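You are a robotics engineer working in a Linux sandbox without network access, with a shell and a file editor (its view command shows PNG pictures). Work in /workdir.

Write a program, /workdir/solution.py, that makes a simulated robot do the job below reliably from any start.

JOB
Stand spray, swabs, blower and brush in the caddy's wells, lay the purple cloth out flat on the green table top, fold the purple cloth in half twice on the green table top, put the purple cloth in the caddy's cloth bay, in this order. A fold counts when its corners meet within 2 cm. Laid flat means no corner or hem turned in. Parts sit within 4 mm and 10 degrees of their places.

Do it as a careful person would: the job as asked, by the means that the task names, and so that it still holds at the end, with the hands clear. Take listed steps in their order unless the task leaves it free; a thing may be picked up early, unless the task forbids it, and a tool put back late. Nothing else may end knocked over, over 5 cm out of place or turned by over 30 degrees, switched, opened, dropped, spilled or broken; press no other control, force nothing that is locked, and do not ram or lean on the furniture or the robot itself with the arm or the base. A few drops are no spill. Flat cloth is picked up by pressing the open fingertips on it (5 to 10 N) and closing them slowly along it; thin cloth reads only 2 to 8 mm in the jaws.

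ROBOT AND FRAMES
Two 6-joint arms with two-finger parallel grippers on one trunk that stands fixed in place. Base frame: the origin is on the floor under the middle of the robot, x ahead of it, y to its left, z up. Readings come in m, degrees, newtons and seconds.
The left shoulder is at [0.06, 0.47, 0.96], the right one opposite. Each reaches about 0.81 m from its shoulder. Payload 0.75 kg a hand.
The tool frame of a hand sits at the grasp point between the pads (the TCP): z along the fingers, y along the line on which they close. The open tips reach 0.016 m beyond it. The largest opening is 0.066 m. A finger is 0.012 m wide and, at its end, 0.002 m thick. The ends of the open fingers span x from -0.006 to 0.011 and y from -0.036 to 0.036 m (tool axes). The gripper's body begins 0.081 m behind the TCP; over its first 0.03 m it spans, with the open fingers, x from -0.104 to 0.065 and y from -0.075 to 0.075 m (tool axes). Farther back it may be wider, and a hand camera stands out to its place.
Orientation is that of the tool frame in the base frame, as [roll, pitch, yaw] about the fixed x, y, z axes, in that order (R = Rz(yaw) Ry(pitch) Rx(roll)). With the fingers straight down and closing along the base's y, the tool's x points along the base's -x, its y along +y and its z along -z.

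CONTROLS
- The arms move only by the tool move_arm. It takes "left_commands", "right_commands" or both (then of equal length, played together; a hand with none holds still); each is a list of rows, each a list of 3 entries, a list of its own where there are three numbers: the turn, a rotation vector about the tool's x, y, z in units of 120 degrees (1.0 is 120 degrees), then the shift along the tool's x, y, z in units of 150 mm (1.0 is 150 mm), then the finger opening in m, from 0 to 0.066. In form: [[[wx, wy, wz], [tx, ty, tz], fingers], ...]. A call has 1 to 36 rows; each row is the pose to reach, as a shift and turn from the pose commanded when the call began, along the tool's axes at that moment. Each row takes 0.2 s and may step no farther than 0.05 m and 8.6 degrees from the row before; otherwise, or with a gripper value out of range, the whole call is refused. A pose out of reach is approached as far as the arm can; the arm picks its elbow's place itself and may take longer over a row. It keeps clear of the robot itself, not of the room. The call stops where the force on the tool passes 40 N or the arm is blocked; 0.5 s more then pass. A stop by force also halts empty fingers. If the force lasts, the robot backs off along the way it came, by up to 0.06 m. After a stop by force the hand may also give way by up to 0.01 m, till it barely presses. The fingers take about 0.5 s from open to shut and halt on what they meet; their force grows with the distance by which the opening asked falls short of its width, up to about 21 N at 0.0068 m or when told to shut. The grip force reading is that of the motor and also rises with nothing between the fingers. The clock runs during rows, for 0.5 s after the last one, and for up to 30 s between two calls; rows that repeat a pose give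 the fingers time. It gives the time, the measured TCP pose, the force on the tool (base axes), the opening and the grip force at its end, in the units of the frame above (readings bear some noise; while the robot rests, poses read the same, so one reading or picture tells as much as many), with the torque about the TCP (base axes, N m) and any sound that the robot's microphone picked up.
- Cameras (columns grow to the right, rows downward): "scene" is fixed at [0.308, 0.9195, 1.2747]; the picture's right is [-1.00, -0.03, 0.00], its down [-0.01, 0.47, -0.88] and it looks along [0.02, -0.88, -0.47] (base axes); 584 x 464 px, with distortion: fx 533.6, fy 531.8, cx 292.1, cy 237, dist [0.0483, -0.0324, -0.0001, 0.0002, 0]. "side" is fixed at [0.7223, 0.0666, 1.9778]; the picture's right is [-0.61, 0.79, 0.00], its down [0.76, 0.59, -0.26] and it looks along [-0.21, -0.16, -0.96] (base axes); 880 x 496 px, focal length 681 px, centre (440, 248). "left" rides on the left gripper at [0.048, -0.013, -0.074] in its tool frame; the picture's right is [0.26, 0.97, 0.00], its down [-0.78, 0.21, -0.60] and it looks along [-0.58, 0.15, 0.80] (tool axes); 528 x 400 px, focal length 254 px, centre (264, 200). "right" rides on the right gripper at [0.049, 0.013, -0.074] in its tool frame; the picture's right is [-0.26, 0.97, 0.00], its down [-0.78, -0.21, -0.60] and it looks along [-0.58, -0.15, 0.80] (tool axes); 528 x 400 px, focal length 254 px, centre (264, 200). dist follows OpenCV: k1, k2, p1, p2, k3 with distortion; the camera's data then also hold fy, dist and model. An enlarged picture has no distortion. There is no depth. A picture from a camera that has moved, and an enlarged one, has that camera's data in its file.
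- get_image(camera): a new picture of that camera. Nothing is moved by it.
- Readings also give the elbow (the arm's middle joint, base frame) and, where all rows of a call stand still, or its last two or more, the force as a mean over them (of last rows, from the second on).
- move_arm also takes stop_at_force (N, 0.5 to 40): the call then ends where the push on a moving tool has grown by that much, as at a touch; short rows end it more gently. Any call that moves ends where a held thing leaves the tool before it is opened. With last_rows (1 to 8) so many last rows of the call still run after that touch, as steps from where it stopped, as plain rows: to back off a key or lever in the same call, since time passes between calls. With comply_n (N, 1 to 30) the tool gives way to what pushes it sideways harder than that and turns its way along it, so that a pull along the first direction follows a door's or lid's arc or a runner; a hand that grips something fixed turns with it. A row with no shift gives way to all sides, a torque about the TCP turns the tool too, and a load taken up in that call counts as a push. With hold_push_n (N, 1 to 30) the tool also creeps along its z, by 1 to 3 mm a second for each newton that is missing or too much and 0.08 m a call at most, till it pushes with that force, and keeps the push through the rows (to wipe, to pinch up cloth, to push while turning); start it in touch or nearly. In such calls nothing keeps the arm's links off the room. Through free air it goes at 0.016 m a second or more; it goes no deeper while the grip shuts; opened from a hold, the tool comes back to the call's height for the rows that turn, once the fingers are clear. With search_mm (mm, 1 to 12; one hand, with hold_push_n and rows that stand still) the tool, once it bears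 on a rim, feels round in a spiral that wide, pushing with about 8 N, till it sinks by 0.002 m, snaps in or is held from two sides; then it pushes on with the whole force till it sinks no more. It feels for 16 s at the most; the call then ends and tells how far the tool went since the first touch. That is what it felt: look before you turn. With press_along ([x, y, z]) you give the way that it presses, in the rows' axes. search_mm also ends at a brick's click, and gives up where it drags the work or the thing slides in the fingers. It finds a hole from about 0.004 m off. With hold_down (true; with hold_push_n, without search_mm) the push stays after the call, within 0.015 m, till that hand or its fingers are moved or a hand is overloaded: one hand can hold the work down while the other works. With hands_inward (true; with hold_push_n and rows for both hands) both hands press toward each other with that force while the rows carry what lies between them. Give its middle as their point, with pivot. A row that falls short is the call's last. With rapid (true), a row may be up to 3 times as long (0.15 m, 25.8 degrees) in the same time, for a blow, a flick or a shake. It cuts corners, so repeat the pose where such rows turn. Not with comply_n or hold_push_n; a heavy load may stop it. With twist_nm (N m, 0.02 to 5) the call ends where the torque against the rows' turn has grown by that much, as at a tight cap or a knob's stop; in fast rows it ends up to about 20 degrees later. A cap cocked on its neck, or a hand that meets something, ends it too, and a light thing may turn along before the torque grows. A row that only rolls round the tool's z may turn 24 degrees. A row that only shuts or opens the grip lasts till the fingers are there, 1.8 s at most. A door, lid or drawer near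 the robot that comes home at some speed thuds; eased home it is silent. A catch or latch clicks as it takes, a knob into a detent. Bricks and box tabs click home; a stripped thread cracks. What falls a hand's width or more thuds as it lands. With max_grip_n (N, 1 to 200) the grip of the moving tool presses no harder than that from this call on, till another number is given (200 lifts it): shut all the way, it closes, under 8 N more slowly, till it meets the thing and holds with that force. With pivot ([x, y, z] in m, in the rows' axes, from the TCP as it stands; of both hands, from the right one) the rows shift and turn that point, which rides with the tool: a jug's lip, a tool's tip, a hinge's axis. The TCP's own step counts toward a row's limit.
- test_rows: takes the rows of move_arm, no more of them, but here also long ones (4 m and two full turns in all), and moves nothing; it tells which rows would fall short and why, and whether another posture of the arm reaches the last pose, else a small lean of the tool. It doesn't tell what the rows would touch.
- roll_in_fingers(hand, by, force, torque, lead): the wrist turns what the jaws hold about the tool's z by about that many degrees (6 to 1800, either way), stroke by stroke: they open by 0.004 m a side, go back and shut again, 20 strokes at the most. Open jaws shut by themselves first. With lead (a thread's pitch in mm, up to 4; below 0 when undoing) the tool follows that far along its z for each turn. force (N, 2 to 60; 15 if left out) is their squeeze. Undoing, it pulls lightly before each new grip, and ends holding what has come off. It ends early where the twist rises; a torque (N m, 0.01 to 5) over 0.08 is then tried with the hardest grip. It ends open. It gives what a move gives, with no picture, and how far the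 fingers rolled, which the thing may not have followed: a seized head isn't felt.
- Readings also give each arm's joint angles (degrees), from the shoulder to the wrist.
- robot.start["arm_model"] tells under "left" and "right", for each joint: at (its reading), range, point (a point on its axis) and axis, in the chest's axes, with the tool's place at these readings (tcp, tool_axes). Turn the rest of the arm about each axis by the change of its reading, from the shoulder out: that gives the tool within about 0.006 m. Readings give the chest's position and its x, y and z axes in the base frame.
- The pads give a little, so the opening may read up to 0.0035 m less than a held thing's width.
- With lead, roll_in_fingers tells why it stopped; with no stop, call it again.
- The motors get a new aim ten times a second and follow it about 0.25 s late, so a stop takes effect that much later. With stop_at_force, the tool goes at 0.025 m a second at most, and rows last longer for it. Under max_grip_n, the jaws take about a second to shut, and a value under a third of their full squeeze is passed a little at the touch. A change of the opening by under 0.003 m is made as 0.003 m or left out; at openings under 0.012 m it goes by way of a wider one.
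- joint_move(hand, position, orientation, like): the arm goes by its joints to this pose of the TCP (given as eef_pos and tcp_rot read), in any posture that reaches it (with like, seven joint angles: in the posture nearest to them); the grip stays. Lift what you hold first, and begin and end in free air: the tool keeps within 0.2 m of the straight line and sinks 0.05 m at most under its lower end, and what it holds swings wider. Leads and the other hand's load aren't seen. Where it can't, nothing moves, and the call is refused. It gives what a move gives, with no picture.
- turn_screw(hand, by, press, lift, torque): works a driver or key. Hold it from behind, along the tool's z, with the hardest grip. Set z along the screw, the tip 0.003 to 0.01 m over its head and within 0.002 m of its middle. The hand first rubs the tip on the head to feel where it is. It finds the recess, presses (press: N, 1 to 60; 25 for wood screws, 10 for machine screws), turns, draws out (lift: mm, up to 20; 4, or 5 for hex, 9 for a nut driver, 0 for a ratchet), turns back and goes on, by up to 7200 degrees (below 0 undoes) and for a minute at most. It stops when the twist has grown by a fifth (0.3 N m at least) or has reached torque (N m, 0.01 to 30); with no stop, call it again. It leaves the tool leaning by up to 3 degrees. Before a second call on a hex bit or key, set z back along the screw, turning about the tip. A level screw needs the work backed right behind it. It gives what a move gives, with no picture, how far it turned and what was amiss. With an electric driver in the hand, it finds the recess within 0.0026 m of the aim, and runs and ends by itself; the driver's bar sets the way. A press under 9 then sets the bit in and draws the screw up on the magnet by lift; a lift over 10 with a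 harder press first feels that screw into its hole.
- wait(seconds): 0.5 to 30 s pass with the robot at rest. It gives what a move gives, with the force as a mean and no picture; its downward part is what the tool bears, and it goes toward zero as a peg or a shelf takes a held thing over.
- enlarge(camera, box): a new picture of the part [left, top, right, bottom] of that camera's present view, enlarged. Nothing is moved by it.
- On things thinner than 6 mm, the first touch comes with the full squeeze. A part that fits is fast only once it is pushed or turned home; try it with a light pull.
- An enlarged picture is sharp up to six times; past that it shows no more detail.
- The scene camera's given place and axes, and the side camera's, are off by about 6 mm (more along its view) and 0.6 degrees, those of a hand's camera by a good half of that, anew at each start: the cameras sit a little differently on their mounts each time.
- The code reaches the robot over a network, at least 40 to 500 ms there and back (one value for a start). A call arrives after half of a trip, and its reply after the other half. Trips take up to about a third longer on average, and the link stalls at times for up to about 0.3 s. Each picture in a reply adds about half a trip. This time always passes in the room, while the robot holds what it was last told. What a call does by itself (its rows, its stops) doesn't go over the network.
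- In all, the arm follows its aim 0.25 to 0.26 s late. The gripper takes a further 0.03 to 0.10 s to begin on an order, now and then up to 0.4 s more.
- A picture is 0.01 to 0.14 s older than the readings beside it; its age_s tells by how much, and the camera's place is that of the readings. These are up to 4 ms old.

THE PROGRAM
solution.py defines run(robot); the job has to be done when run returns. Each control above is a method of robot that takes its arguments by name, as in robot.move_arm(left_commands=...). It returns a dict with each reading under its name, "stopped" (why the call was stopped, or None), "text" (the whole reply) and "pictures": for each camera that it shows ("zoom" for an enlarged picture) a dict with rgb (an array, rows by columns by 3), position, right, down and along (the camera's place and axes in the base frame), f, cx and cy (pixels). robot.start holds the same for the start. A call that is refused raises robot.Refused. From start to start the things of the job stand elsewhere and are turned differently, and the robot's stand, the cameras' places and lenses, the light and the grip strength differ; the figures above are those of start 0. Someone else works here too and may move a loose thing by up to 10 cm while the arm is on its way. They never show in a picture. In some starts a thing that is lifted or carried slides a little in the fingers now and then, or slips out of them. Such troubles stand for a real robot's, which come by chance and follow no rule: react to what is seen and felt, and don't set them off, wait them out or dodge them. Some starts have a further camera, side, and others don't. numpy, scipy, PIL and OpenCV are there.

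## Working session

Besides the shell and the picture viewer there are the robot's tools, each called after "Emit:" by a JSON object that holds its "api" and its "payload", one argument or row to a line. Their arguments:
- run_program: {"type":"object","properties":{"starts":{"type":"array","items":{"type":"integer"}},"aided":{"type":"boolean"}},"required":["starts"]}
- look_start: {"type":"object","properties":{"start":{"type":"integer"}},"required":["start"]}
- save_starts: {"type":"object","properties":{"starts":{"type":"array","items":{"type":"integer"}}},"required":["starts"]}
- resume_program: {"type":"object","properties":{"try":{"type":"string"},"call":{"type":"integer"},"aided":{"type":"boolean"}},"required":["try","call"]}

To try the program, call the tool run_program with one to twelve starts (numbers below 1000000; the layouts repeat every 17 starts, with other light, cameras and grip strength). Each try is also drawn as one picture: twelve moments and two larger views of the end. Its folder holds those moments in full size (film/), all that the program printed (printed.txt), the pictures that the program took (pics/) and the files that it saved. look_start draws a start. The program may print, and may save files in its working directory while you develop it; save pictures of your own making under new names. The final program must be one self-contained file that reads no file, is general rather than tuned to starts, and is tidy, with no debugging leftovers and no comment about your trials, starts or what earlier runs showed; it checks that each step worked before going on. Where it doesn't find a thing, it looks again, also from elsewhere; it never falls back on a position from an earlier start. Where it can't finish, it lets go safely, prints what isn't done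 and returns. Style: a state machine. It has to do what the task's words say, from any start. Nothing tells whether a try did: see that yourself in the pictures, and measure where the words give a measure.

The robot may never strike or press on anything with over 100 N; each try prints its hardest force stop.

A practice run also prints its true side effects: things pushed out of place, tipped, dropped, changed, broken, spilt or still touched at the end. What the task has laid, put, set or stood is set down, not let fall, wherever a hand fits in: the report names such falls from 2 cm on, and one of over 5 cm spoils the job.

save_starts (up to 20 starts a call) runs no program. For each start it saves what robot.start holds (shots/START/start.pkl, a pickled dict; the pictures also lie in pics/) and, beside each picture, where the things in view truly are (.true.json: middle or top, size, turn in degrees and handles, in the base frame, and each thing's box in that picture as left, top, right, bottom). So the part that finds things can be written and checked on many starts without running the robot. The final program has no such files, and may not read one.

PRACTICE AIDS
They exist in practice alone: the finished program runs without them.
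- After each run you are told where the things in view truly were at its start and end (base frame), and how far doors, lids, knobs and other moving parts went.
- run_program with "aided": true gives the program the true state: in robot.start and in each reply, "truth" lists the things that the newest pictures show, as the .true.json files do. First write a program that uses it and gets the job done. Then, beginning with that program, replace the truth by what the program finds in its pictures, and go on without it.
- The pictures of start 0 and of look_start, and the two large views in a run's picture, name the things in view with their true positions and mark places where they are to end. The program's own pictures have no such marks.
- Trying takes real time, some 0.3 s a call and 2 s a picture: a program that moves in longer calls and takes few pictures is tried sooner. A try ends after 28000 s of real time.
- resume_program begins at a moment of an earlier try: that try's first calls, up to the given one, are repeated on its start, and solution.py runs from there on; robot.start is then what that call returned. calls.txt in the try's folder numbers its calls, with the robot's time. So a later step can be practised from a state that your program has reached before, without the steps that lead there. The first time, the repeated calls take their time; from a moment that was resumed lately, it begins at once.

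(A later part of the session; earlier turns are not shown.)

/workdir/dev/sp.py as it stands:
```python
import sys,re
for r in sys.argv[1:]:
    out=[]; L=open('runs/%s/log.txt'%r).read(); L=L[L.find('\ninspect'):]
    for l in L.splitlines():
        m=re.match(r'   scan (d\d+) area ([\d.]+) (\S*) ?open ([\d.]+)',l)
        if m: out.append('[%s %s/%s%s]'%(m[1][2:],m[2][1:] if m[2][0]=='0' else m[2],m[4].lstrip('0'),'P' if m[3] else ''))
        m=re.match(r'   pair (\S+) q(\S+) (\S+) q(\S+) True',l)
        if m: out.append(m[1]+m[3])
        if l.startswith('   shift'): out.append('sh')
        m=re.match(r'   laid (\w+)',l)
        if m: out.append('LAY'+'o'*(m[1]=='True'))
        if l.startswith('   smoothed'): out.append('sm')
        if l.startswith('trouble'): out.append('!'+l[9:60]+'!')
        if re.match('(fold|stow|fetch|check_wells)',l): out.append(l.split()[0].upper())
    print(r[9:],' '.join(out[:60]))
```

```bash
cd /workdir && cat src/c_survey.py src/dev.py; cat exp/full.py exp/res.py exp/r1.py exp/r2.py build.py
```

```text
# ------------------------------------------------------------------ getting to know the place

# points on the outside of a gripper, tool frame
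HAND_BODY = np.array([[x, y, z] for x, y, z in
                      [(0.065, 0.0, -0.075), (0.03, 0.075, -0.081), (0.03, -0.075, -0.081), (-0.04, 0.075, -0.081),
                       (-0.04, -0.075, -0.081), (-0.104, 0.03, -0.081), (-0.104, -0.03, -0.081),
                       (-0.14, 0.03, -0.14), (-0.14, -0.03, -0.14), (-0.11, 0.0, -0.2), (0.04, 0.0, -0.14),
                       (0.04, 0.0, -0.2)]])


@functools.lru_cache(64)
def hand_skin(opening):
    """Points all over the fingers and the lower side of a gripper, tool frame."""
    back = np.linspace(0, 0.097, 9)
    fingers = [np.c_[x, side * y, 0.016 - back] for side in (-1, 1)
               for x in (-0.006 - 0.15 * back, 0.011 + 0.15 * back)
               for y in (opening / 2 + 0 * back, opening / 2 + 0.003 + 0.36 * back)]
    rail = [(x, y, -0.081) for x in np.linspace(-0.04, 0.03, 5) for y in np.linspace(-0.075, 0.075, 11)]
    bracket = [(x, y, -0.081) for x in np.linspace(-0.104, -0.055, 4) for y in np.linspace(-0.03, 0.03, 5)]
    camera = [(x, y, -0.068) for x in (0.04, 0.055, 0.068) for y in np.linspace(-0.036, 0.036, 5)]
    return np.concatenate(fingers + [rail, bracket, camera, HAND_BODY])


class Site:
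    """What is known of the place, and the free moves within it."""

    SAFE_Z = TABLE_Z + 0.19
    STAND_X, STAND_Z = 0.18, 0.833      # the front and the top of the plate that the arms stand on

    def __init__(self, rig):
        self.rig, self.arms = rig, rig.arms
        self.caddy = self.table = None
        self.plain = {hand: View(rig.start["pictures"][hand]) for hand in HANDS}
        self.fingers = {}
        self.views = []
        self.things = {}
        self.balance = {hand: np.ones(3, np.float32) for hand in HANDS}

    def look(self, hand, around=None):
        """A picture from the hand, enlarged to the given points if there are any."""
        arm = self.arms[hand]
        box = None
        if around is not None:
            pixels = self.plain[hand].placed(arm.camera(arm.q, arm.read @ arm.mount)).project(around)
            size = np.array(self.plain[hand].rgb.shape[1::-1])
            half = np.clip((np.ptp(pixels, axis=0) / size).max(), 0.2, 1.0) * size / 2
            middle = np.clip((pixels.min(0) + pixels.max(0)) / 2, half, size - half)
            box = np.r_[middle - half, middle + half]
        view = self.rig.look(hand, box)
        view.balance = self.balance[hand]
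        if hand in self.fingers:
            fingers = np.uint8(self.fingers[hand])
            if view.width < OPEN - 0.003:
                cv2.fillConvexPoly(fingers, cv2.convexHull(cv2.findNonZero(fingers)), 1)
            scale = view.f / self.plain[hand].f
            shift = view.centre - scale * self.plain[hand].centre
            view.hidden = cv2.warpAffine(fingers, np.c_[scale * np.eye(2), shift],
                                         view.rgb.shape[1::-1], flags=cv2.INTER_NEAREST) > 0
        return view

    def clear_of_walls(self, pose, gap=0.015):
        body = pose.point(HAND_BODY)
        if self.table is None:
            return body[:, 0].max() < self.caddy.pose.p[0] + 0.22
        return body[:, 0].max() < self.table.high[0] - gap and body[:, 1].min() > self.table.low[1] + gap

    def clear_of_stand(self, pose, opening, gap=0.01):
        body = pose.point(hand_skin(opening))
        return bool(np.all((body[:, 0] > self.STAND_X + gap) | (body[:, 2] > self.STAND_Z + gap)))

    def reaches(self, hand, pose, margin):
        """Whether the arm gets to the pose, with the back of its elbow off the side wall."""
        q = self.arms[hand].posture(pose, margin)
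        if q is None or self.table is None:
            return q is not None
        joints = self.arms[hand].chain(q)[1]
        return joints[2, 1] - 0.11 * unit((joints[4] - joints[2])[:2])[1] > self.table.low[1] + 0.02

    def allows(self, hand, *poses, opening=OPEN, margin=3.0):
        return all(self.clear_of_walls(pose) and self.clear_of_stand(pose, opening) and self.reaches(hand, pose, margin)
                   for pose in poses)

    def room(self, points, but=None):
        """How far the points keep from the caddy and from the things."""
        local = self.caddy.pose.local(points)
        tray = np.linalg.norm(np.maximum(abs(local) - [*Caddy.HALF, Caddy.INSERT_Z], 0), axis=1).min()
        return min([tray] + [thing.gap(points) for name, thing in self.things.items() if name != but])

    def move(self, hand, *poses, **options):
        stopped = self.rig.go(hand, *poses, **options)
        if stopped:
            raise Trouble(f"the {hand} hand was stopped on its way ({stopped})")
        arm = self.arms[hand]
        if norm(arm.read.p - arm.aim.p) > 0.035:
            arm.aim = arm.read
            raise Trouble(f"the {hand} hand did not get where it was sent")

    def travel(self, hand, pose, opening=None, height=SAFE_Z, step=0.045):
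        """Goes to the pose, by way of a safe height."""
        arm, here = self.arms[hand], self.rig.aimed(hand)
        way = []
        if norm(here.tip[:2] - pose.tip[:2]) > 0.03:
            for end in (here, pose):
                if end.tip[2] < height - 0.01:
                    way.append(arm.drawn_in(end.shifted(UP * (height - end.tip[2]))))
        self.move(hand, *way, pose, opening=opening, step=step)

    def park(self, hand):
        tip = [0.33, 0.44 * np.sign(self.arms[hand].shoulder[1]), TABLE_Z + 0.3]
        if norm(self.arms[hand].pose.tip - tip) > 0.03:
            self.travel(hand, tip_pose(tip, hand_axes(0)), opening=OPEN)

    def use(self, hand):
        """Gets the other hand out of this one's way."""
        self.park("left" if hand == "right" else "right")

    def viewpoint(self, hand, target, yaw, lean, distance):
        """A pose from which the hand's camera shows the target beyond the fingertips."""
        axes = hand_axes(yaw, lean)
        line = unit([-0.3, 0.0, 1.0])
        return Pose(target - axes @ (self.arms[hand].mount.p + distance * line), axes)

    def survey(self):
        """Finds caddy and table, and learns from the caddy how far off the arms' readings are."""
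        self.caddy = self.find_caddy()
        sightings, corners = [], {}
        for hand in HANDS:
            self.use(hand)
            views = []
            for pose in self.caddy_viewpoints(hand):
                self.travel(hand, pose)
                views.append(self.look(hand))
            fingers = finger_pixels(views)
            self.fingers[hand] = ndimage.binary_dilation(fingers, iterations=3)
            corners[hand] = (views[0], finger_corners(self.arms[hand], views[0], fingers))
            green = np.median(np.concatenate([view.rgb[is_green(view.rgb)] for view in views]), axis=0)
            self.balance[hand] = np.float32(TABLE_TINT / green)
            for view in views:
                view.hidden, view.balance = self.fingers[hand], self.balance[hand]
            if hand == "left":
                self.caddy = Caddy.search(views) or self.caddy
            fits = [fit for fit in (self.caddy.align(v, Caddy.WELLS) for v in views) if fit]
            if len(fits) < 4:
                raise Trouble(f"the {hand} camera did not see the caddy well")
            sightings += fits
            self.views += views
        self.caddy = calibrate(self.arms, self.caddy, sightings, corners)
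        self.refresh_views()
        fits = [fit for fit in (self.caddy.align(v, Caddy.WELLS, rough=False) for v in self.views) if fit]
        self.caddy = calibrate(self.arms, self.caddy, fits, corners)
        self.refresh_views()
        DEV.show("calib", len(sightings), len(fits), self.caddy.place)  # DEV
        DEV.show("calib miss", np.array([np.median(abs(m(v.placed(v.arm.camera(v.q, v.read)), self.caddy))) for v, m in fits]))  # DEV
        for tip, yaw in (([0.3, -0.25, 0.36], 10), ([0.3, -0.38, 0.36], -40)):
            self.travel("right", tip_pose(np.add(tip, UP * TABLE_Z), hand_axes(yaw)))
            self.views.append(self.look("right"))
        self.table = Table(self.views, self.caddy)
        [DEV.view("survey", v) for v in self.views]  # DEV
        DEV.show("table", self.table.low, self.table.high)  # DEV

    def refresh_views(self):
        for view in self.views:
            view.pose = view.arm.camera(view.q, view.read)

    def find_caddy(self):
        caddy = Caddy.search(list(self.plain.values()))
        if caddy is None:
            for hand in HANDS:
                self.park(hand)
            height, width = self.rig.start["pictures"]["scene"]["rgb"].shape[:2]
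            caddy = Caddy.search([self.rig.look("scene", (0, 0, width, height))])
        if caddy is None:
            raise Trouble("the caddy was not found")
        return caddy

    def caddy_viewpoints(self, hand):
        """Poses from which the hand sees the caddy, as different from each other as they can be."""
        arm, poses = self.arms[hand], []
        target = self.caddy.pose.p
        for swing in range(-80, 81, 20):
            for lean in (-15, 0, 15, 30, 45):
                for distance in (0.29, 0.35, 0.42, 0.5):
                    pose = self.viewpoint(hand, target, arm.bearing(target) + swing, lean, distance)
                    if (pose.tip[2] > self.SAFE_Z - 0.02 and pose.p[0] > 0.27 and abs(pose.p[1]) < 0.4
                            and pose.p[1] * np.sign(arm.shoulder[1]) > -0.12 and self.allows(hand, pose)):
                        poses.append(pose)
        if len(poses) < 5:
            raise Trouble(f"the {hand} hand cannot get a view of the caddy")
        angles = np.array([arm.solve(pose) for pose in poses]) * [2, 2, 2, 1.5, 1.5, 0.7]
        chosen = [int(np.argmax(np.linalg.norm(angles - angles.mean(0), axis=1)))]
        while len(chosen) < min(8, len(poses)):
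            chosen.append(int(np.linalg.norm(angles[:, None] - angles[chosen], axis=2).min(1).argmax()))
        return [poses[i] for i in sorted(chosen)]
import time as _time, builtins as _bi, traceback as _tb
class TimeUp(BaseException): pass
import pickle as _pickle, base64 as _b64, zlib as _zlib
np.set_printoptions(precision=4, suppress=True, linewidth=220)
class _Dev:
    def __init__(s): s.calls=0; s.time=0; s.truth={}; s.n=0; s.log=[]; s.t=0
    def attach(s, robot):
        s.robot=robot; s.fixed=None
        for t in robot.start.get('truth',[]): s.truth[t['name']]=t
    def show(s,*a): print(*a, flush=True)
    def snap(s, tag, cam='side', centre=None, half=0.33):
        p=s.fixed.get(cam)
        if p is None: return
        v=View(dict(p,rgb=np.zeros((1,1,3),'u1'))); H,W=p['shape']
        c=np.array(centre if centre is not None else s.centre)
        q=v.project(np.array([c+[a*half*.75,b*half*.75,z] for a in(-1,1) for b in(-1,1) for z in ((0,) if cam=='side' else (0,.3))]))
        lo=np.clip(q.min(0),0,[W,H]); hi=np.clip(q.max(0),0,[W,H])
        r=s.robot.enlarge(camera=cam,box=[int(lo[0]),int(lo[1]),int(hi[0]),int(hi[1])])
        for t in r.get('truth',[]): s.truth[t['name']]=t
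        z=View(r['pictures']['zoom']); im=z.rgb
        if cam=='side':
            g=np.linspace(half,-half,440); im=z.sample(im,np.stack(np.broadcast_arrays(c[0]+g[:,None],c[1]+g[None],.745),-1))
        else: im=cv2.resize(im,(556,440))
        s.save(tag,im)
        t=s.truth.get('purple cloth')
        if t and 'truth' in r: print('  snap',s.n-1,tag,np.array(t['own_corners']).tolist(),t['lies_open'],t['top_z'],{k:v for k,v in t.items() if k not in('name','centre','corners','top_z','own_corners','lies_open','box')})
    def save(s,tag,im):
        cv2.imwrite('d%03d_%s.png'%(s.n,tag),np.clip(im,0,255).astype('u1')[...,::-1] if im.ndim==3 else np.clip(im,0,255).astype('u1')); s.n+=1
    def view(s,tag,v,**extra):
        d=dict(png=cv2.imencode('.png',v.rgb)[1],p=v.pose.p,R=v.pose.R,f=v.f,centre=v.centre,hidden=np.packbits(v.hidden),truth=dict(s.truth),**extra)
        if hasattr(v,'hand'): d.update(hp=v.hand.p,hR=v.hand.R,q=v.q,width=v.width,arm=v.arm.name,rp=v.read.p,rR=v.read.R,balance=getattr(v,'balance',None))
        s.t+=1; s.keep('v%03d_%s'%(s.t,tag),d)
    def keep(s,name,obj):
        open(name+'.pkl','wb').write(_pickle.dumps(obj))
DEV=_Dev()
def dev_state(site):
    st=site.rig.robot.start if not hasattr(site,'start0') else site.start0
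    st0={k:v for k,v in st.items() if k not in('pictures','text')}; st0['pictures']={c:dict({k:v for k,v in p.items() if k!='rgb'},shape=p['rgb'].shape[:2] if 'shape' not in p else p['shape'],rgb=np.zeros((1,1,3),'u1')) for c,p in st['pictures'].items()}
    return dict(start=st0,errors={h:a.errors for h,a in site.arms.items()},caddy=site.caddy.place,table=(site.table.low,site.table.high),fingers={h:np.packbits(m) for h,m in site.fingers.items()},balance=site.balance)
def dev_site(robot):
    """A surveyed Site: from the embedded state when resuming, else by surveying."""
    DEV.attach(robot)
    if STATE is None or robot.start.get('time_s',1)==0:
        DEV.fixed={c:dict({k:v for k,v in p.items() if k!='rgb'},shape=p['rgb'].shape[:2]) for c,p in robot.start['pictures'].items()}
        site=Site(Rig(robot)); site.survey(); DEV.keep('state',dev_state(site))
    else:
        here=np.array(robot.get_image(camera='scene')['pictures']['scene']['position']); now=robot.start
        S=min(_pickle.loads(_zlib.decompress(_b64.b64decode(STATE))),key=lambda S:norm(S['start']['pictures']['scene']['position']-here))
        for h in HANDS: S['start']['pictures'][h]['rgb']=np.zeros((400,528,3),'u1')
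        class _R: start=S['start']
        rig=Rig(_R); rig.robot=robot
        if 'left_eef_pos' not in now: now=robot.wait(seconds=.5)
        rig.note(now); site=Site(rig); site.start0=S['start']; DEV.fixed=S['start']['pictures']
        for h,a in rig.arms.items():
            a.errors=S['errors'][h]; a.aim=a.read; a.opening=OPEN if a.width>.06 else (0.0 if now[h+'_finger_force']>3 or a.width<.008 else a.width)
            site.fingers[h]=np.unpackbits(S['fingers'][h])[:400*528].reshape(400,528)>0
        site.balance=S.get('balance',site.balance); site.caddy=Caddy(*S['caddy']); site.table=Table.__new__(Table); site.table.low,site.table.high=S['table']; DEV.keep('state',S)
    DEV.centre=np.array([(site.table.low[0]+site.table.high[0])/2-.03,site.caddy.pose.p[1]-.44,.74])
    return site
def load_view(path):
    d=_pickle.load(open(path,'rb')); v=View.__new__(View); v.rgb=cv2.imdecode(d['png'],1); v.pose=Pose(d['p'],d['R']); v.f=d['f']; v.centre=d['centre']
    H,W=v.rgb.shape[:2]; v.hidden=np.unpackbits(d['hidden'])[:H*W].reshape(H,W)>0; v.d=d
    v.balance=d.get('balance'); v.balance=np.ones(3,'f') if v.balance is None else v.balance; v.paints=None
    if 'hp' in d: v.hand=Pose(d['hp'],d['hR']); v.q=d['q']; v.width=d['width']; v.read=Pose(d['rp'],d['rR'])
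    return v
def dev_foot(tag,fp,site=None,marks=(),size=440):
    im=np.clip(np.where(fp.seen[0][...,None],fp.pictures[0],np.where(fp.seen[-1][...,None],fp.pictures[-1],fp.pictures[len(fp.pictures)//2]))*1.25,0,255).astype('u1').copy()
    px=lambda p:tuple(np.round((np.asarray(p)[:2]-fp.origin)/fp.cell).astype(int))
    if fp.found:
        for p,b in list(zip(fp.outline,fp.blur))[::2]: cv2.circle(im,px(p),1,(255,255,255) if b<.003 else (255,128,0) if b<.006 else (255,0,0),-1)
    if site is not None and 'purple cloth' in DEV.truth:
        for p in DEV.mine(site,DEV.truth['purple cloth']['own_corners']): cv2.circle(im,px(p),5,(255,255,0),1)
    for a,b in marks: cv2.arrowedLine(im,px(a),px(b),(0,255,255),2,tipLength=.1)
    im=np.ascontiguousarray(im.transpose(1,0,2)[::-1,::-1]); n=im.shape[0]
    for c in (fp.corners if fp.found else []):
        q=n-1-np.array(px(c.tip))[::-1]; cv2.putText(im,'%d'%(c.quality*100),tuple(int(t) for t in q-[6,4]),0,.5,(255,40,40),2 if c.quality>.2 else 1)
    DEV.save(tag,cv2.resize(im,(size,size),interpolation=cv2.INTER_AREA))
def _mine(site,p):
    if 'yellow cleaning caddy' in DEV.truth: c=DEV.truth['yellow cleaning caddy']['centre']
    else: c=np.round((site.caddy.place[:2]-[0,.04])/.05)*.05+[0,.04]
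    return site.caddy.pose.point(np.array(p)-[c[0],c[1],.74])
DEV.mine=_mine; DEV.foot=dev_foot
TN={'spray':'blue spray bottle','swabs':'white swab pot','blower':'red dust blower','brush':'dusting brush'}
class Spy:
    def __init__(s,r): s.r=r; s.start=r.start; s.Refused=r.Refused; s.n=0
    def __getattr__(s,n):
        f=getattr(s.r,n)
        def g(**k):
            if _time.time()>getattr(DEV,'deadline',1e18): raise TimeUp()
            o=f(**k); s.n+=1; DEV.calls=s.n
            if isinstance(o,dict):
                for t in o.get('truth',[]) or []: DEV.truth[t['name']]=t
                DEV.time=o.get('time_s',getattr(DEV,'time',0))
                snd=[l for l in o.get('text','').splitlines() if 'sound' in l or 'heard' in l]
                if o.get('stopped') or snd: print('   !!',n,str(o.get('stopped'))[:110],snd)
            return o
        return g
def _things(site,names):
    o=[]
    for n in names:
        t=DEV.truth.get(TN[n]); th=site.things[n]
        o.append('%s %.2f %s'%(n,th.fit,((th.along(th.shape.height/2)-DEV.mine(site,t['centre']))*1e3).round().astype(int) if t else th.foot.round(3)))
    print('   notice',' | '.join(o))
def _offset(n):
    t=DEV.truth.get(TN[n]); c=DEV.truth.get('yellow cleaning caddy')
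    if not t or not c: return ''
    w=Caddy(*c['centre'][:2],np.radians(c['yaw']+90)).well(n)
    return 'true %s %s'%(((np.array(t['centre'])-[0,0,SHAPES[n].height/2]-w)*1e3).round().astype(int),t['tilt'])
DEV.things=_things; DEV.offset=_offset

def _scanned(site,fp,views,tag='scan'):
    for v in views: DEV.view(tag,v,caddy=site.caddy.place,table=(site.table.low,site.table.high))
    t=DEV.truth.get('purple cloth'); DEV.foot(tag,fp,site)
    if not fp.found: print('   scan: nothing'); return
    print('   %s d%03d area %.2f'%(tag,DEV.n-1,fp.area/CLOTH_SIDE**2),'' if not len(fp.unseen) else 'PART%d'%len(fp.unseen),*([] if not t else ['open',t['lies_open'],(DEV.mine(site,t['own_corners'])*1e3-[0,0,740]).round().astype(int).tolist()]))
def _which(site,c):
    t=DEV.truth.get('purple cloth')
    if not t: return 'q%.2f'%c.quality
    d=np.linalg.norm(DEV.mine(site,t['own_corners'])[:,:2]-c.tip,axis=1); return '#%d+%d q%.2f'%(d.argmin(),d.min()*1e3,c.quality)
DEV.scanned=_scanned; DEV.which=_which

def _sheet(site,s):
    t=DEV.truth.get('purple cloth'); r=lambda a:(np.array(a)*1e3).round().astype(int).tolist()
    if s.fill>.85 and s.sides.min()>.12: print('     sheet',r(s.sides),'fill %.2f'%s.fill,'lacks',r(s.lacks),'raised',r(s.raised),'at',r(s.corners[s.corners.sum(1).argmin()]),*([] if not t else ['pairs',sorted(r([norm(np.subtract(a,b)) for a,b in itertools.combinations(t['own_corners'],2)]))]))
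def _way(F,way):
    if not getattr(DEV,'ways',0): return
    for pair in way: print('     ',*['%s y%4.0f l%3.0f %s%s'%((p.tip*1e3-[0,0,740]).round().astype(int),lean_and_yaw(p.R)[1],np.degrees(norm(lean_and_yaw(p.R)[0])),'' if F.hands.clear(p,0.) else 'HIT',''if F.site.allows(h,p,opening=0.,margin=1.4) else 'FAR') for h,p in zip(HANDS,pair)],'' if F.hands.apart(*pair) else 'CLASH')
DEV.sheet=_sheet; DEV.way=_way
MINUTES=50
def print(*a,**k):
    with open('log.txt','a') as f: _bi.print(*a,file=f)
def dev_job(robot):
    robot=Spy(robot); DEV.attach(robot); DEV.t0=_time.time(); DEV.deadline=DEV.t0+60*MINUTES; DEV.trail=[]
    DEV.fixed={c:dict({k:v for k,v in p.items() if k!='rgb'},shape=p['rgb'].shape[:2]) for c,p in robot.start['pictures'].items()}
    return robot,Job(robot)
def dev_state_hook(job,state):
    site=job.site
    if site.table is not None:
        DEV.centre=np.array([(site.table.low[0]+site.table.high[0])/2-.03,site.caddy.pose.p[1]-.36,.74])
        if state.__name__=='inspect' and 'inspect' not in DEV.trail: DEV.keep('state',dev_state(site))
    DEV.trail.append(state.__name__)
    print(state.__name__,job.name or '','call',DEV.calls,'t',DEV.time,'real %.1f'%((_time.time()-DEV.t0)/60))
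DEV.state=dev_state_hook
def run(robot):
    robot,job=dev_job(robot); end='done'
    try: job.run(job.survey)
    except GiveUp as e: end='GIVEUP %s'%e
    except TimeUp: end='TIMEUP'
    except Exception: end='CRASH'; print(_tb.format_exc())
    cloth=[s for s in DEV.trail if s in('spread','smooth','fold','stow','recover','fetch','give_up')]
    _bi.print(end,len(job.stocker.seated),' '.join(cloth),'calls',DEV.calls,'real %.0f'%((_time.time()-DEV.t0)/60)); print('END',end)
# resumed job: FOLDS = folds done so far, STEPS = how many states to run
def dev_resume(robot,folds,steps):
    robot=Spy(robot); site=dev_site(robot); DEV.t0=_time.time(); DEV.trail=['inspect']
    job=Job.__new__(Job); Job.__init__.__globals__['Site'],keep=(lambda rig:site),Site
    Job.__init__.__globals__['Rig'],keep2=(lambda r:None),Rig
    job.__init__(robot); Job.__init__.__globals__['Site']=keep; Job.__init__.__globals__['Rig']=keep2
    for n in SHAPES: site.things[n]=Thing(n,site.caddy.well(n,Caddy.FLOOR_Z)); job.stocker.seated.append(n)
    job.folds=folds; robot.get_image(camera='scene'); job.hands.middle=DEV.mine(site,DEV.truth['purple cloth']['centre'])[:2]
    def hook(job,state):
        DEV.trail.append(state.__name__)
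        if len(DEV.trail)>steps+1: raise TimeUp()
        print(state.__name__,'call',DEV.calls,'real %.1f'%((_time.time()-DEV.t0)/60))
    DEV.state=hook
    try: job.run(job.inspect)
    except TimeUp: pass
def run(robot): dev_resume(robot,1,5)
def run(robot): dev_resume(robot,2,3)
"""build.py [--final] [--state (embeds states/*.pkl)] [exp.py]: joins src/ into solution.py"""
import sys,glob,re,base64,zlib,pickle
a=sys.argv[1:]; final='--final' in a; state=None
if '--state' in a: state=base64.b64encode(zlib.compress(pickle.dumps([pickle.load(open(f,'rb')) for f in glob.glob('/workdir/states/*.pkl')]))).decode()
exp=[x for x in a if x.endswith('.py')]
parts=[open(f).read().rstrip()+'\n' for f in sorted(glob.glob('/workdir/src/[a-z]_*.py'))]
s='\n\n'.join(parts)
if final: s=''.join(l for l in s.splitlines(True) if not l.rstrip().endswith('# DEV'))
else:
    s+='\n\nSTATE=%r\n'%state+open('/workdir/src/dev.py').read()
    for e in exp: s+='\n\n'+open(e).read()
open('/workdir/solution.py','w').write(s); compile(s,'solution.py','exec'); print('built',len(s.splitlines()),'lines')
```

```bash
cd /workdir && cat src/d_stock.py
```

```text
# ------------------------------------------------------------------ standing the things in their wells

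class Stocker:
    """Finds the four things, picks them up and seats them."""

    GRIP_Z, BACK_OFF = 0.046, 0.1
    SLANTS = ((15, 0.34), (25, 0.36), (0, 0.34), (35, 0.42), (-15, 0.34))
    PAD = np.array([0.002, 0.0, 0.0])

    def __init__(self, site):
        self.site, self.rig, self.arms, self.things = site, site.rig, site.arms, site.things
        self.seated = []
        self.hand = self.held = None    # the hand that holds a thing, and the thing in that hand's frame
        self.looks = 0                  # how many pictures agree on how it is held

    # ---- looking

    def glance(self, target, asides=(0,)):
        """A slanting picture of a place on the table, by a hand that can get one; else None."""
        target = at(target, TABLE_Z + 0.03)
        for hand in [self.hand] if self.hand else HANDS if target[1] > -0.15 else HANDS[::-1]:
            for aside, (lean, distance) in itertools.product(asides, self.SLANTS):
                pose = self.site.viewpoint(hand, target, self.arms[hand].bearing(target) + aside, lean, distance)
                if pose.p[0] > 0.15 and self.site.allows(hand, pose):
                    self.site.use(hand)
                    self.site.travel(hand, pose, opening=None if self.hand else OPEN)
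                    self.site.views.append(self.site.look(hand))
                    return self.site.views[-1]
        return None

    def notice(self, view):
        """Takes note of the loose things that stand in a picture. Returns their names."""
        names = []
        for name in SHAPES:
            if name not in self.seated:
                known = self.things.get(name)
                thing = Evidence(name, [view]).standing(self.site.table, known and known.foot)
                if thing and (known is None or known.tilt < 1):
                    self.things[name] = thing
                    names.append(name)
        DEV.view("notice", view, caddy=self.site.caddy.place); DEV.things(self.site, names)  # DEV
        return names

    def lookouts(self):
        """Places to look at: first along the near edge, where most can be seen, then all over the table."""
        low, high = self.site.table.low, self.site.table.high
        ys = np.arange(high[1] - 0.1, low[1], -0.17)
        return ([(low[0] + 0.1, y) for y in ys[:4]] + [(low[0] + 0.28, y) for y in ys]
                + [(low[0] + 0.1, y) for y in ys[4:]] + [(low[0] + 0.04, y - 0.08) for y in ys[:4]])

    def take_stock(self):
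        for place in self.lookouts():
            view = self.glance(place)
            if view:
                self.notice(view)
            if len(self.things) == len(SHAPES):
                return

    def seek(self, name, near=None):
        """Looks for a thing until it is found, standing or lying."""
        places = self.lookouts()
        if near is not None:
            places = [near[:2]] + sorted(places, key=lambda place: norm(near[:2] - place))
        self.things.pop(name, None)
        for place in places:
            view = self.glance(place)
            if view is None:
                continue
            self.notice(view)
            guesses = list(filter(None, (self.things.pop(name, None), Evidence(name, [view]).lying(self.site.table))))
            if guesses:
                # from one side alone, a standing thing can look like a lying one
                view = self.glance(guesses[0].along(0.04), (60, -60, 40, -40, 20, -20, 0)) or view
                found = (list(filter(None, map(Evidence(name, [view]).again, guesses)))
                         or [guess for guess in guesses if guess.fit > 2 * Thing.SURE])
                DEV.view("seek", view, caddy=self.site.caddy.place); DEV.show("   seek", [(round(t.fit, 2), round(t.tilt)) for t in guesses], [(round(t.fit, 2), round(t.tilt)) for t in found])  # DEV
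                if found:
                    self.things[name] = max(found, key=lambda thing: thing.fit + 0.15 * (thing.tilt < 1))
                    return self.things[name]
        raise Trouble(f"the {name} was not found")

    def feel_and_see(self):
        """Looks at the held thing. Returns it as it is now, and the picture."""
        if self.arms[self.hand].width < 0.003:
            raise Trouble(f"the {self.held.name} is not in the hand")
        view = self.site.look(self.hand)
        hidden, view.hidden = view.hidden, np.zeros_like(view.hidden)
        found = Evidence(self.held.name, [view]).held(view.hand, self.held.moved(view.hand))
        if found.fit > 0.5 * Thing.SURE:
            now, ends = found.moved(view.hand.inverse()), np.array([0.0, 0.08])
            slid = np.linalg.norm(now.along(ends) - self.held.along(ends), axis=1).max() > 0.004
            self.looks = 1 if slid else self.looks + 1
            self.held = self.held.blended(now, 1 / min(self.looks, 4))
        thing = self.held.moved(view.hand)
        DEV.view("held", view, caddy=self.site.caddy.place, thing=(found.name, found.foot, found.axis))  # DEV
        DEV.show("   held", round(found.fit, 2), self.looks, (self.held.along(self.GRIP_Z) * 1e3).round(1), self.held.axis.round(3), view.width)  # DEV
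        view.hidden = hidden | ndimage.binary_dilation(thing.mask(view), iterations=2)
        return thing, view

    def follow_caddy(self, view, guess=None):
        """Notes how the caddy has shifted, and the seated things with it. Returns whether it was seen."""
        view = copy.copy(view)
        for name in self.things:
            view.hidden = view.hidden | ndimage.binary_dilation(self.things[name].mask(view), iterations=3)
        caddy = (guess or self.site.caddy).refit(view, [name for name in SHAPES if name not in self.seated])
        if caddy:
            self.site.caddy = caddy
            for name in self.seated:
                self.things[name] = Thing(name, caddy.well(name, Caddy.FLOOR_Z))
        return caddy is not None

    def find_caddy_again(self):
        was = self.site.caddy.pose.p
        for offset in ((0, 0.03), (-0.06, -0.06), (0, 0.12), (0.06, -0.1)):
            view = self.glance(was[:2] + offset)
            caddy = view and Caddy.search([view])
            if caddy and self.follow_caddy(view, caddy) and self.follow_caddy(view):
                DEV.show("   caddy again", self.site.caddy.place)  # DEV
                return
        raise Trouble("the caddy is not to be seen")

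    # ---- planning

    def room(self, pose, opening, but=None):
        skin = pose.point(hand_skin(opening))
        return min(self.site.room(skin, but), skin[:, 2].min() - TABLE_Z + 0.005)

    def backed_off(self, pose, by=BACK_OFF):
        return pose.shifted(-by * pose.R[:, 2])

    def within_reach(self, hand, pose):
        return self.site.allows(hand, pose.shifted(-0.008 * UP), pose.shifted(0.07 * UP), self.backed_off(pose))

    def upright_at(self, hand, held, foot):
        """The best pose in which the hand has the held thing upright at `foot`, or None."""
        opening, bearing, options = 2 * held.shape.r.max() + 0.01, self.arms[hand].bearing(foot), []
        for yaw in np.arange(-165, 166, 15):
            R = spin(bearing + yaw) @ swing(FINGERS_DOWN @ held.axis, UP) @ FINGERS_DOWN
            pose = Pose(foot - R @ held.foot, R)
            room = min(self.room(self.backed_off(pose, by).shifted(0.004 * UP), opening, held.name)
                       for by in (0, 0.03, 0.06))
            if room > 0.003:
                options.append(((yaw / 45) ** 2 + (max(0.014 - room, 0) / 0.004) ** 2, pose))
        options.sort(key=lambda option: option[0])
        return next((pose for _, pose in options if self.within_reach(hand, pose)), None)

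    def grasps(self, hand, thing):
        """The grasps of a thing that the hand has room and reach for, the best first."""
        point, options = thing.along(self.GRIP_Z), []
        bearing = self.arms[hand].bearing(point)
        if thing.tilt < 45:
            ways = [(((lean - 10) / 20) ** 2 + (yaw / 60) ** 2, hand_axes(bearing + yaw, lean))
                    for lean in (0, 10, 20, 30, 38) for yaw in np.arange(-105, 106, 15)]
        else:
            foot = heading(-thing.axis)
            ways = [(((lean - 40) / 6) ** 2 + (wrap(yaw - bearing) / 90) ** 2, hand_axes(yaw, lean, foot))
                    for lean in (46, 40, 34, 28, 15, 0, -15, -30) for yaw in (foot, foot + 180)]
        for cost, R in ways:
            pose = Pose(point - R @ self.PAD, R)
            too_low = TABLE_Z + 0.005 - pose.point(hand_skin(OPEN))[:, 2].min()
            pose = self.backed_off(pose, max(too_low, 0) / -R[2, 2])
            room = min(self.room(self.backed_off(pose, by), OPEN, thing.name) for by in (0, 0.03, 0.06, 0.1))
            if room > 0.006 and too_low < 0.014:
                options.append((cost + (max(0.025 - room, 0) / 0.008) ** 2, pose))
        options.sort(key=lambda option: option[0])
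        return (pose for _, pose in options if self.within_reach(hand, pose))

    def free_spots(self, name, near):
        """Bare places on the table that the left hand reaches with ease, the nearest first."""
        table, ring = self.site.table, np.r_[[[0, 0]], 0.045 * direction(np.arange(0, 360, 30)).T]
        xs, ys = (np.arange(low + 0.06, high - 0.06, 0.025) for low, high in zip(table.low, table.high))
        spots = np.array([(x, y) for x in xs for y in ys
                          if 0.3 < norm(self.arms["left"].shoulder[:2] - (x, y)) < 0.585])
        around = np.concatenate([spots[:, None] + ring, np.full((len(spots), len(ring), 1), TABLE_Z)], 2)
        bare = np.max([view.sample(is_green(view.rgb) & ~view.hidden, around) for view in self.site.views], 0) > 0.5
        rooms = {i: self.site.room(at(spots[i], TABLE_Z + 0.02)[None], name) for i in np.nonzero(bare.all(1))[0]}
        order = sorted(rooms, key=lambda i: norm(spots[i] - near[:2]) + 6 * max(0.1 - rooms[i], 0))
        return [at(spots[i], TABLE_Z) for i in order if rooms[i] > 0.045]

    def fit_to_seat(self, hand, held):
        """The pose in which the thing, held like this, is in its well; None if it cannot be put in so."""
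        if hand == "left" and -held.axis[2] > np.cos(np.radians(27)) and abs(held.along(self.GRIP_Z)[0]) < 0.024:
            return self.upright_at(hand, held, self.site.caddy.well(held.name, Caddy.FLOOR_Z))
        return None

    def fit_to_stand(self, hand, held, near):
        """The pose in which the thing, held like this, stands on a free spot; None if there is none."""
        if -held.axis[2] > np.cos(np.radians(64)):
            spots = [spot for spot in self.free_spots(held.name, near) if norm(spot - self.arms[hand].shoulder) < 0.78]
            return next(filter(None, (self.upright_at(hand, held, spot) for spot in spots[:24:2])), None)
        return None

    def fit_to_lay(self, hand, held, near):
        """The pose in which the thing lies on a free spot, its foot away from the left shoulder; or None."""
        level = swing(FINGERS_DOWN @ held.axis, at(FINGERS_DOWN @ held.axis, 0)) @ FINGERS_DOWN
        for spot in self.free_spots(held.name, near)[:24]:
            R = spin(self.arms["left"].bearing(spot) - heading(-level @ held.axis)) @ level
            pose = Pose(spot + UP * held.shape.radii[6] - R @ held.along(self.GRIP_Z), R)
            if self.site.room(pose.point(held.skin()), held.name) > 0.03 and self.within_reach(hand, pose):
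                return pose
        return None

    def plan_pick(self, thing):
        """A hand and a grasp: to seat the thing at once, else to stand it nearer, else to lay it better."""
        purposes = (self.fit_to_seat,
                    lambda hand, held: self.fit_to_stand(hand, held, thing.foot),
                    lambda hand, held: thing.tilt > 45 and self.fit_to_lay(hand, held, thing.foot))
        for purpose in purposes:
            for hand in HANDS:
                tried = set()
                for grasp in self.grasps(hand, thing):
                    held = thing.moved(grasp.inverse())
                    if round(held.axis[0], 1) not in tried and purpose(hand, held):
                        return hand, grasp
                    tried.add(round(held.axis[0], 1))
        raise Trouble(f"no hand can take the {thing.name}")

    # ---- handling

    def pick(self, hand, name, grasp):
        """Takes a thing with the planned grasp. Returns False if it has meanwhile gone from there."""
        site, arm, thing = self.site, self.arms[hand], self.things[name]
        site.use(hand)
        site.travel(hand, self.backed_off(grasp), opening=OPEN)
        view = site.look(hand)
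        self.notice(view)
        found = Evidence(name, [view]).again(thing)
        if found is None:
            return False
        grasp = grasp.shifted(at(found.along(self.GRIP_Z) - thing.along(self.GRIP_Z), 0))
        if min(self.room(self.backed_off(grasp, by), OPEN, name) for by in (0, 0.03, 0.06)) < 0.002:
            return False
        grip = grasp.local(found.along(self.GRIP_Z))
        arm.aim = arm.read
        site.move(hand, self.backed_off(grasp, 0.085), grasp, step=0.025)
        for corrections_left in (2, 1, 0):
            view = site.look(hand)
            found = Evidence(name, [view]).again(found)
            DEV.view("around", view, caddy=self.site.caddy.place); DEV.show("   around", found and (round(found.fit, 2), (view.hand.local(found.along(self.GRIP_Z)) * 1e3).round(1)))  # DEV
            if found is None:
                site.move(hand, self.backed_off(grasp), step=0.025)
                return False
            miss = found.along(self.GRIP_Z) - view.hand.point(grip)
            if norm(miss) < 0.003 or not corrections_left:
                break
            aim = self.rig.aimed(hand).shifted(miss)
            site.move(hand, self.backed_off(aim, 0.025), aim, step=0.025)
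        self.rig.set_fingers({hand: 0.0}, rows=3)
        held = found.moved(arm.pose.inverse())
        self.hand, self.held, self.looks = hand, Thing(name, held.foot * [1, 0, 1], held.axis * [1, 0, 1]), 1
        del self.things[name]
        self.feel_and_see()
        self.lift(0.025)
        return True

    def lift(self, height):
        """Raises the held thing until all of it is this high over the table, even if it slides meanwhile."""
        for _ in range(3):
            here = self.rig.aimed(self.hand)
            short = TABLE_Z + height - self.arms[self.hand].pose.point(self.held.skin())[:, 2].min()
            if short < 0.008:
                return
            self.site.move(self.hand, self.arms[self.hand].drawn_in(here.shifted(UP * short)), step=0.02)
            self.feel_and_see()

    def carry(self, goal):
        """Brings the hand over a pose, with its load no higher than it has to be."""
        hand, arm = self.hand, self.arms[self.hand]
        skin = np.r_[hand_skin(arm.width), self.held.skin()]

        def raised(pose, height):
            lowest = pose.point(self.held.skin())[:, 2].min()
            return arm.drawn_in(pose.shifted(UP * (TABLE_Z + height - lowest)))

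        for height in (0.03, 0.06, 0.09, 0.14):
            ends = raised(self.rig.aimed(hand), height), raised(goal, height)
            swept = [arm.between(*ends, share).point(skin) for share in np.linspace(0, 1, 25)]
            if min(min(self.site.room(points), points[:, 2].min() - TABLE_Z) for points in swept) > 0.02:
                break
        self.lift(height)
        self.site.move(hand, raised(goal, height), step=0.03)

    def aim_at(self, thing, foot):
        """Brings the held thing upright to `foot`; the last bit is always the same way down, against play."""
        upright = swing(thing.axis, UP) if thing.tilt > 1.5 else np.eye(3)
        here = self.rig.aimed(self.hand)
        pose = Pose(foot - upright @ thing.foot, upright) @ here
        way = [pose.shifted(by) for by in (0.02 * UP + 0.004 * pose.R[:, 1], 0.016 * UP, 0 * UP)]
        if thing.foot[2] < foot[2] + 0.004:
            way.insert(0, here.shifted(0.012 * UP))
        self.site.move(self.hand, *way, step=0.012)

    def press_down(self, depth):
        """Lets the hand sink by so much, or until it bears on something. Returns how far it sank."""
        arm = self.arms[self.hand]
        top = arm.pose.p[2]
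        for _ in range(4):
            was = arm.pose.p[2]
            self.rig.send({self.hand: [(arm.aim, 0.0)] * 14}, hold_push_n=3, press_along=(-UP @ arm.aim.R).tolist())
            if top - arm.pose.p[2] > depth or was - arm.pose.p[2] < 0.006:
                break
        return top - arm.pose.p[2]

    def seat(self):
        """Lowers the held thing into its well, watching both. Returns False if it has to be brought anew."""
        name, unseen, misses, aims = self.held.name, 0, 0, 0
        while misses < 5:
            thing, view = self.feel_and_see()
            unseen = 0 if self.follow_caddy(view) else unseen + 1
            well = self.site.caddy.well(name)
            aim = well + (0, 1.5, -1.5, 3, -3)[misses] * 0.001 * unit(at(well - view.pose.p, 0))
            miss, height = norm((thing.foot - aim)[:2]), thing.foot[2] - well[2]
            DEV.show("   seat", unseen, ((thing.foot - well) * 1e3).round(1), round(thing.tilt, 1), DEV.offset(name))  # DEV
            if unseen > 1 or thing.tilt > 12 or aims > 12:
                self.site.move(self.hand, self.rig.aimed(self.hand).shifted(0.04 * UP), step=0.02)
                if unseen:
                    self.find_caddy_again()
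                return False
            if height < 0.009 and thing.tilt < 3 and miss < 0.0008 + 0.00015 * aims:
                sank = self.press_down(height + 0.016)
                DEV.show("   pressed", round(sank * 1e3, 1), round((height - sank) * 1e3, 1), DEV.offset(name))  # DEV
                if height - sank < -0.011:
                    return True
                misses, aims = misses + 1, 0
                self.site.move(self.hand, self.rig.aimed(self.hand).shifted((0.025 + sank) * UP), step=0.012)
            else:
                self.aim_at(thing, aim + 0.004 * UP)
                aims += 1
        return False

    def set_down(self, goal):
        """Puts the held thing on the table, the hand at about this pose."""
        self.carry(goal)
        standing = abs((goal.R @ self.held.axis)[2]) > 0.8
        foot = goal.point(self.held.foot)
        for _ in range(3 if standing else 0):
            thing, _ = self.feel_and_see()
            if thing.tilt < 3 and thing.foot[2] < TABLE_Z + 0.012:
                break
            self.aim_at(thing, foot + 0.006 * UP)
        self.press_down(0.1)
        self.let_go()

    def let_go(self):
        hand, arm = self.hand, self.arms[self.hand]
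        thing = self.held.moved(arm.pose)
        self.rig.set_fingers({hand: 2 * thing.shape.r.max() + 0.012}, rows=3)
        self.hand = self.held = None
        self.things[thing.name] = thing
        self.site.move(hand, arm.drawn_in(self.backed_off(self.rig.aimed(hand), 0.115)), step=0.025)
        self.rig.set_fingers({hand: OPEN})
        arm.aim = arm.read

    def is_seated(self, name, view):
        """Whether the picture shows the thing upright on the floor of its well."""
        self.follow_caddy(view)
        floor = self.site.caddy.well(name, Caddy.FLOOR_Z)
        thing = Evidence(name, [view]).upright([floor[:2]], floor[2])
        DEV.view("seated", view, caddy=self.site.caddy.place); DEV.show("   seated?", round(thing.fit, 2), ((thing.along(0.06) - floor - 0.06 * UP) * 1e3).round(1), round(thing.tilt, 1), DEV.offset(name))  # DEV
        return thing.fit > 0.75 * Thing.SURE and norm((thing.foot - floor)[:2]) < 0.006
```

```bash
cd /workdir && python3 dev/sp.py $(ls runs|grep ^077); nproc; free -g
```

```text
17 [00 .24/.25] sh [01 .27/.28] #0+4#2+3 LAYo [04 .47/.48] #0+12#2+23 LAY [07 .46/.47] sh [08 .47/.48] sh [09 .46/.47] #3+3#2+13 LAYo [12 .40/.41] #0+0#1+28 LAY [15 .46/.47] sh [16 .47/.48] sh [17 .48/.49] sh [18 .47/.48] sh [19 .48/.49] sh
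18 [00 .23/.24] sh [01 .26/.27] #3+4#2+2 LAY [04 .86/.83] sh [05 .87/.85] #0+5#3+4 LAY [08 1.00/.96] FOLD [13 .51/.5] FOLD [23 .27/.27] STOW [28 .23/.22] CHECK_WELLS !the spray was not found! !the spray was not found! !the spray was not found! !the spray was not found! !the spray was not found! !the spray was not found! !the spray was not found! !the spray was not found!
19 [00 .17/.19] sh [01 .19/.2] #0+3#3+23 LAY [04 .75/.73] sh [05 .86/.84] sh [06 .86/.84] #1+5#0+6 LAY [09 .97/.95] FOLD [14 .51/.5] FOLD [24 .29/.29] STOW [29 .26/.25] CHECK_WELLS !the spray was not found! !the spray was not found! !the spray was not found! !the spray was not found! !the spray was not found! !the spray was not found! !the spray was not found! !the spray was not found!
20 [00 .23/.24] sh [01 .27/.28] #3+1#2+2 LAY [04 .99/.96] FOLD [09 .51/.5] FOLD [19 .26/.26] STOW [24 .23/.23] CHECK_WELLS
21 [00 .19/.21] sh [01 .20/.21] #3+2#2+5 LAY [04 .76/.74] #0+5#3+5 LAY [07 .95/.9] #1+6#0+5 LAY [10 1.00/.97] FOLD [15 .51/.49] FOLD [25 .26/.26] STOW [30 .19/.19] FETCH [31 .22/.23] sh [32 .24/.24] sh [33 .26/.26] #2+61#1+17 LAY
22 [00 .20/.22] sh [01 .23/.24] #0+3#3+76 LAY [04 .76/.75] sh [05 .87/.85] #1+5#0+4 LAY [08 .92/.88] #2+5#1+15 LAY [11 .97/.93] #3+4#2+3 LAY [14 1.01/.97] FOLD [19 .51/.51] FOLD [29 .28/.27] STOW [34 .24/.23] CHECK_WELLS
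23 [00 .20/.21] sh [01 .23/.24] #0+3#3+68 LAY [04 .76/.75] sh [05 .82/.8] sh [06 .85/.83P] #1+1#2+5 LAYo [09 .85/.83] #0+2#1+51 LAY [12 .78/.77] #3+1#0+21 LAY [15 .95/.93] sm [16 .94/.93] #2+1#3+2 LAY [19 .93/.91] #1+3#2+23 LAY [22 .93/.9] sm [23 .96/.94] sm [24 .96/.94] #0+1#1+4
25 [00 .23/.27] sh [01 .26/.28] #0+4#3+58 LAY [04 .79/.78] sh [05 .79/.78] #1+7#2+7 LAYo [08 .78/.76] #0+13#3+10 LAYo [11 .87/.85] sh [12 .88/.86] #1+9#0+46 LAY [15 .76/.74] #2+10#3+39 LAYo [18 .75/.74] #1+10#2+47 !the left hand got no hold of the cloth! [19 .74/.73] #1+10#0+39 LAYo
27 [00 .17/.19] sh [01 .19/.2] #0+3#3+83 LAY [04 .44/.43] sh [05 .60/.58] #0+5#2+53 !the cloth was not carried to the end (the left hand! [07 .20/.22] sh [08 .26/.26] sh [09 .26/.27] #1+80#2+64 LAY [12 .45/.43] sh [13 .49/.48] #0+69#2+1 !the cloth was not carried to the end (the left hand! [15 .24/.26] sh [16 .34/.35] sh [17 .37/.37] #0+1#2+53
29 [00 .22/.24] #0+5#3+29 LAY [03 .84/.83] #1+6#0+0 LAY [06 .98/.94] sm [07 .99/.94] FOLD [08 .99/.96] [13 .51/.5] FOLD [23 .30/.3] #0+179#0+29 LAYo !the right hand's way leads out of its reach! [26 .32/.35] sh [27 .55/.56] sh [28 .59/.59] #0+33#1+162 LAY [31 .71/.69] sh [32 .78/.76] #3+32#0+28 LAY [35 .97/.94] sm sm [36 .97/.94]
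30 [00 .20/.22] sh [01 .21/.22] #0+1#3+49 LAY [04 .73/.72] #1+2#2+5 LAYo [07 .88/.86] #0+2#1+25 LAY [10 .79/.78] sh [11 .80/.79] #3+4#0+21 LAY [14 .88/.86] sh [15 .88/.86] #2+8#3+3 LAY [18 .89/.86] sh [19 .89/.88] #1+2#2+9 LAY [22 .95/.92] sh [23 .96/.94] #0+2#1+0
31 [00 .25/.26] #0+1#3+84 LAY [03 .63/.63] #1+2#0+2 LAY [06 .96/.93] sm sm [07 .95/.93] #2+3#1+2 !the left hand got no hold of the cloth! [08 .94/.91] sm [09 .94/.91] #1+2#0+2 LAY [12 .94/.91] sm sm [13 .95/.93] sh [14 .97/.94] #2+2#1+15 LAY [17 .90/.88] #3+2#2+4 LAY [20 .97/.94] sm [21 .97/.94] sm [22 .97/.94] FOLD [27 .51/.5] FOLD [37 .27/.27] STOW
2
               total        used        free      shared  buff/cache   available
Mem:               3           0           3           0           0           3
Swap:              0           0           0
```

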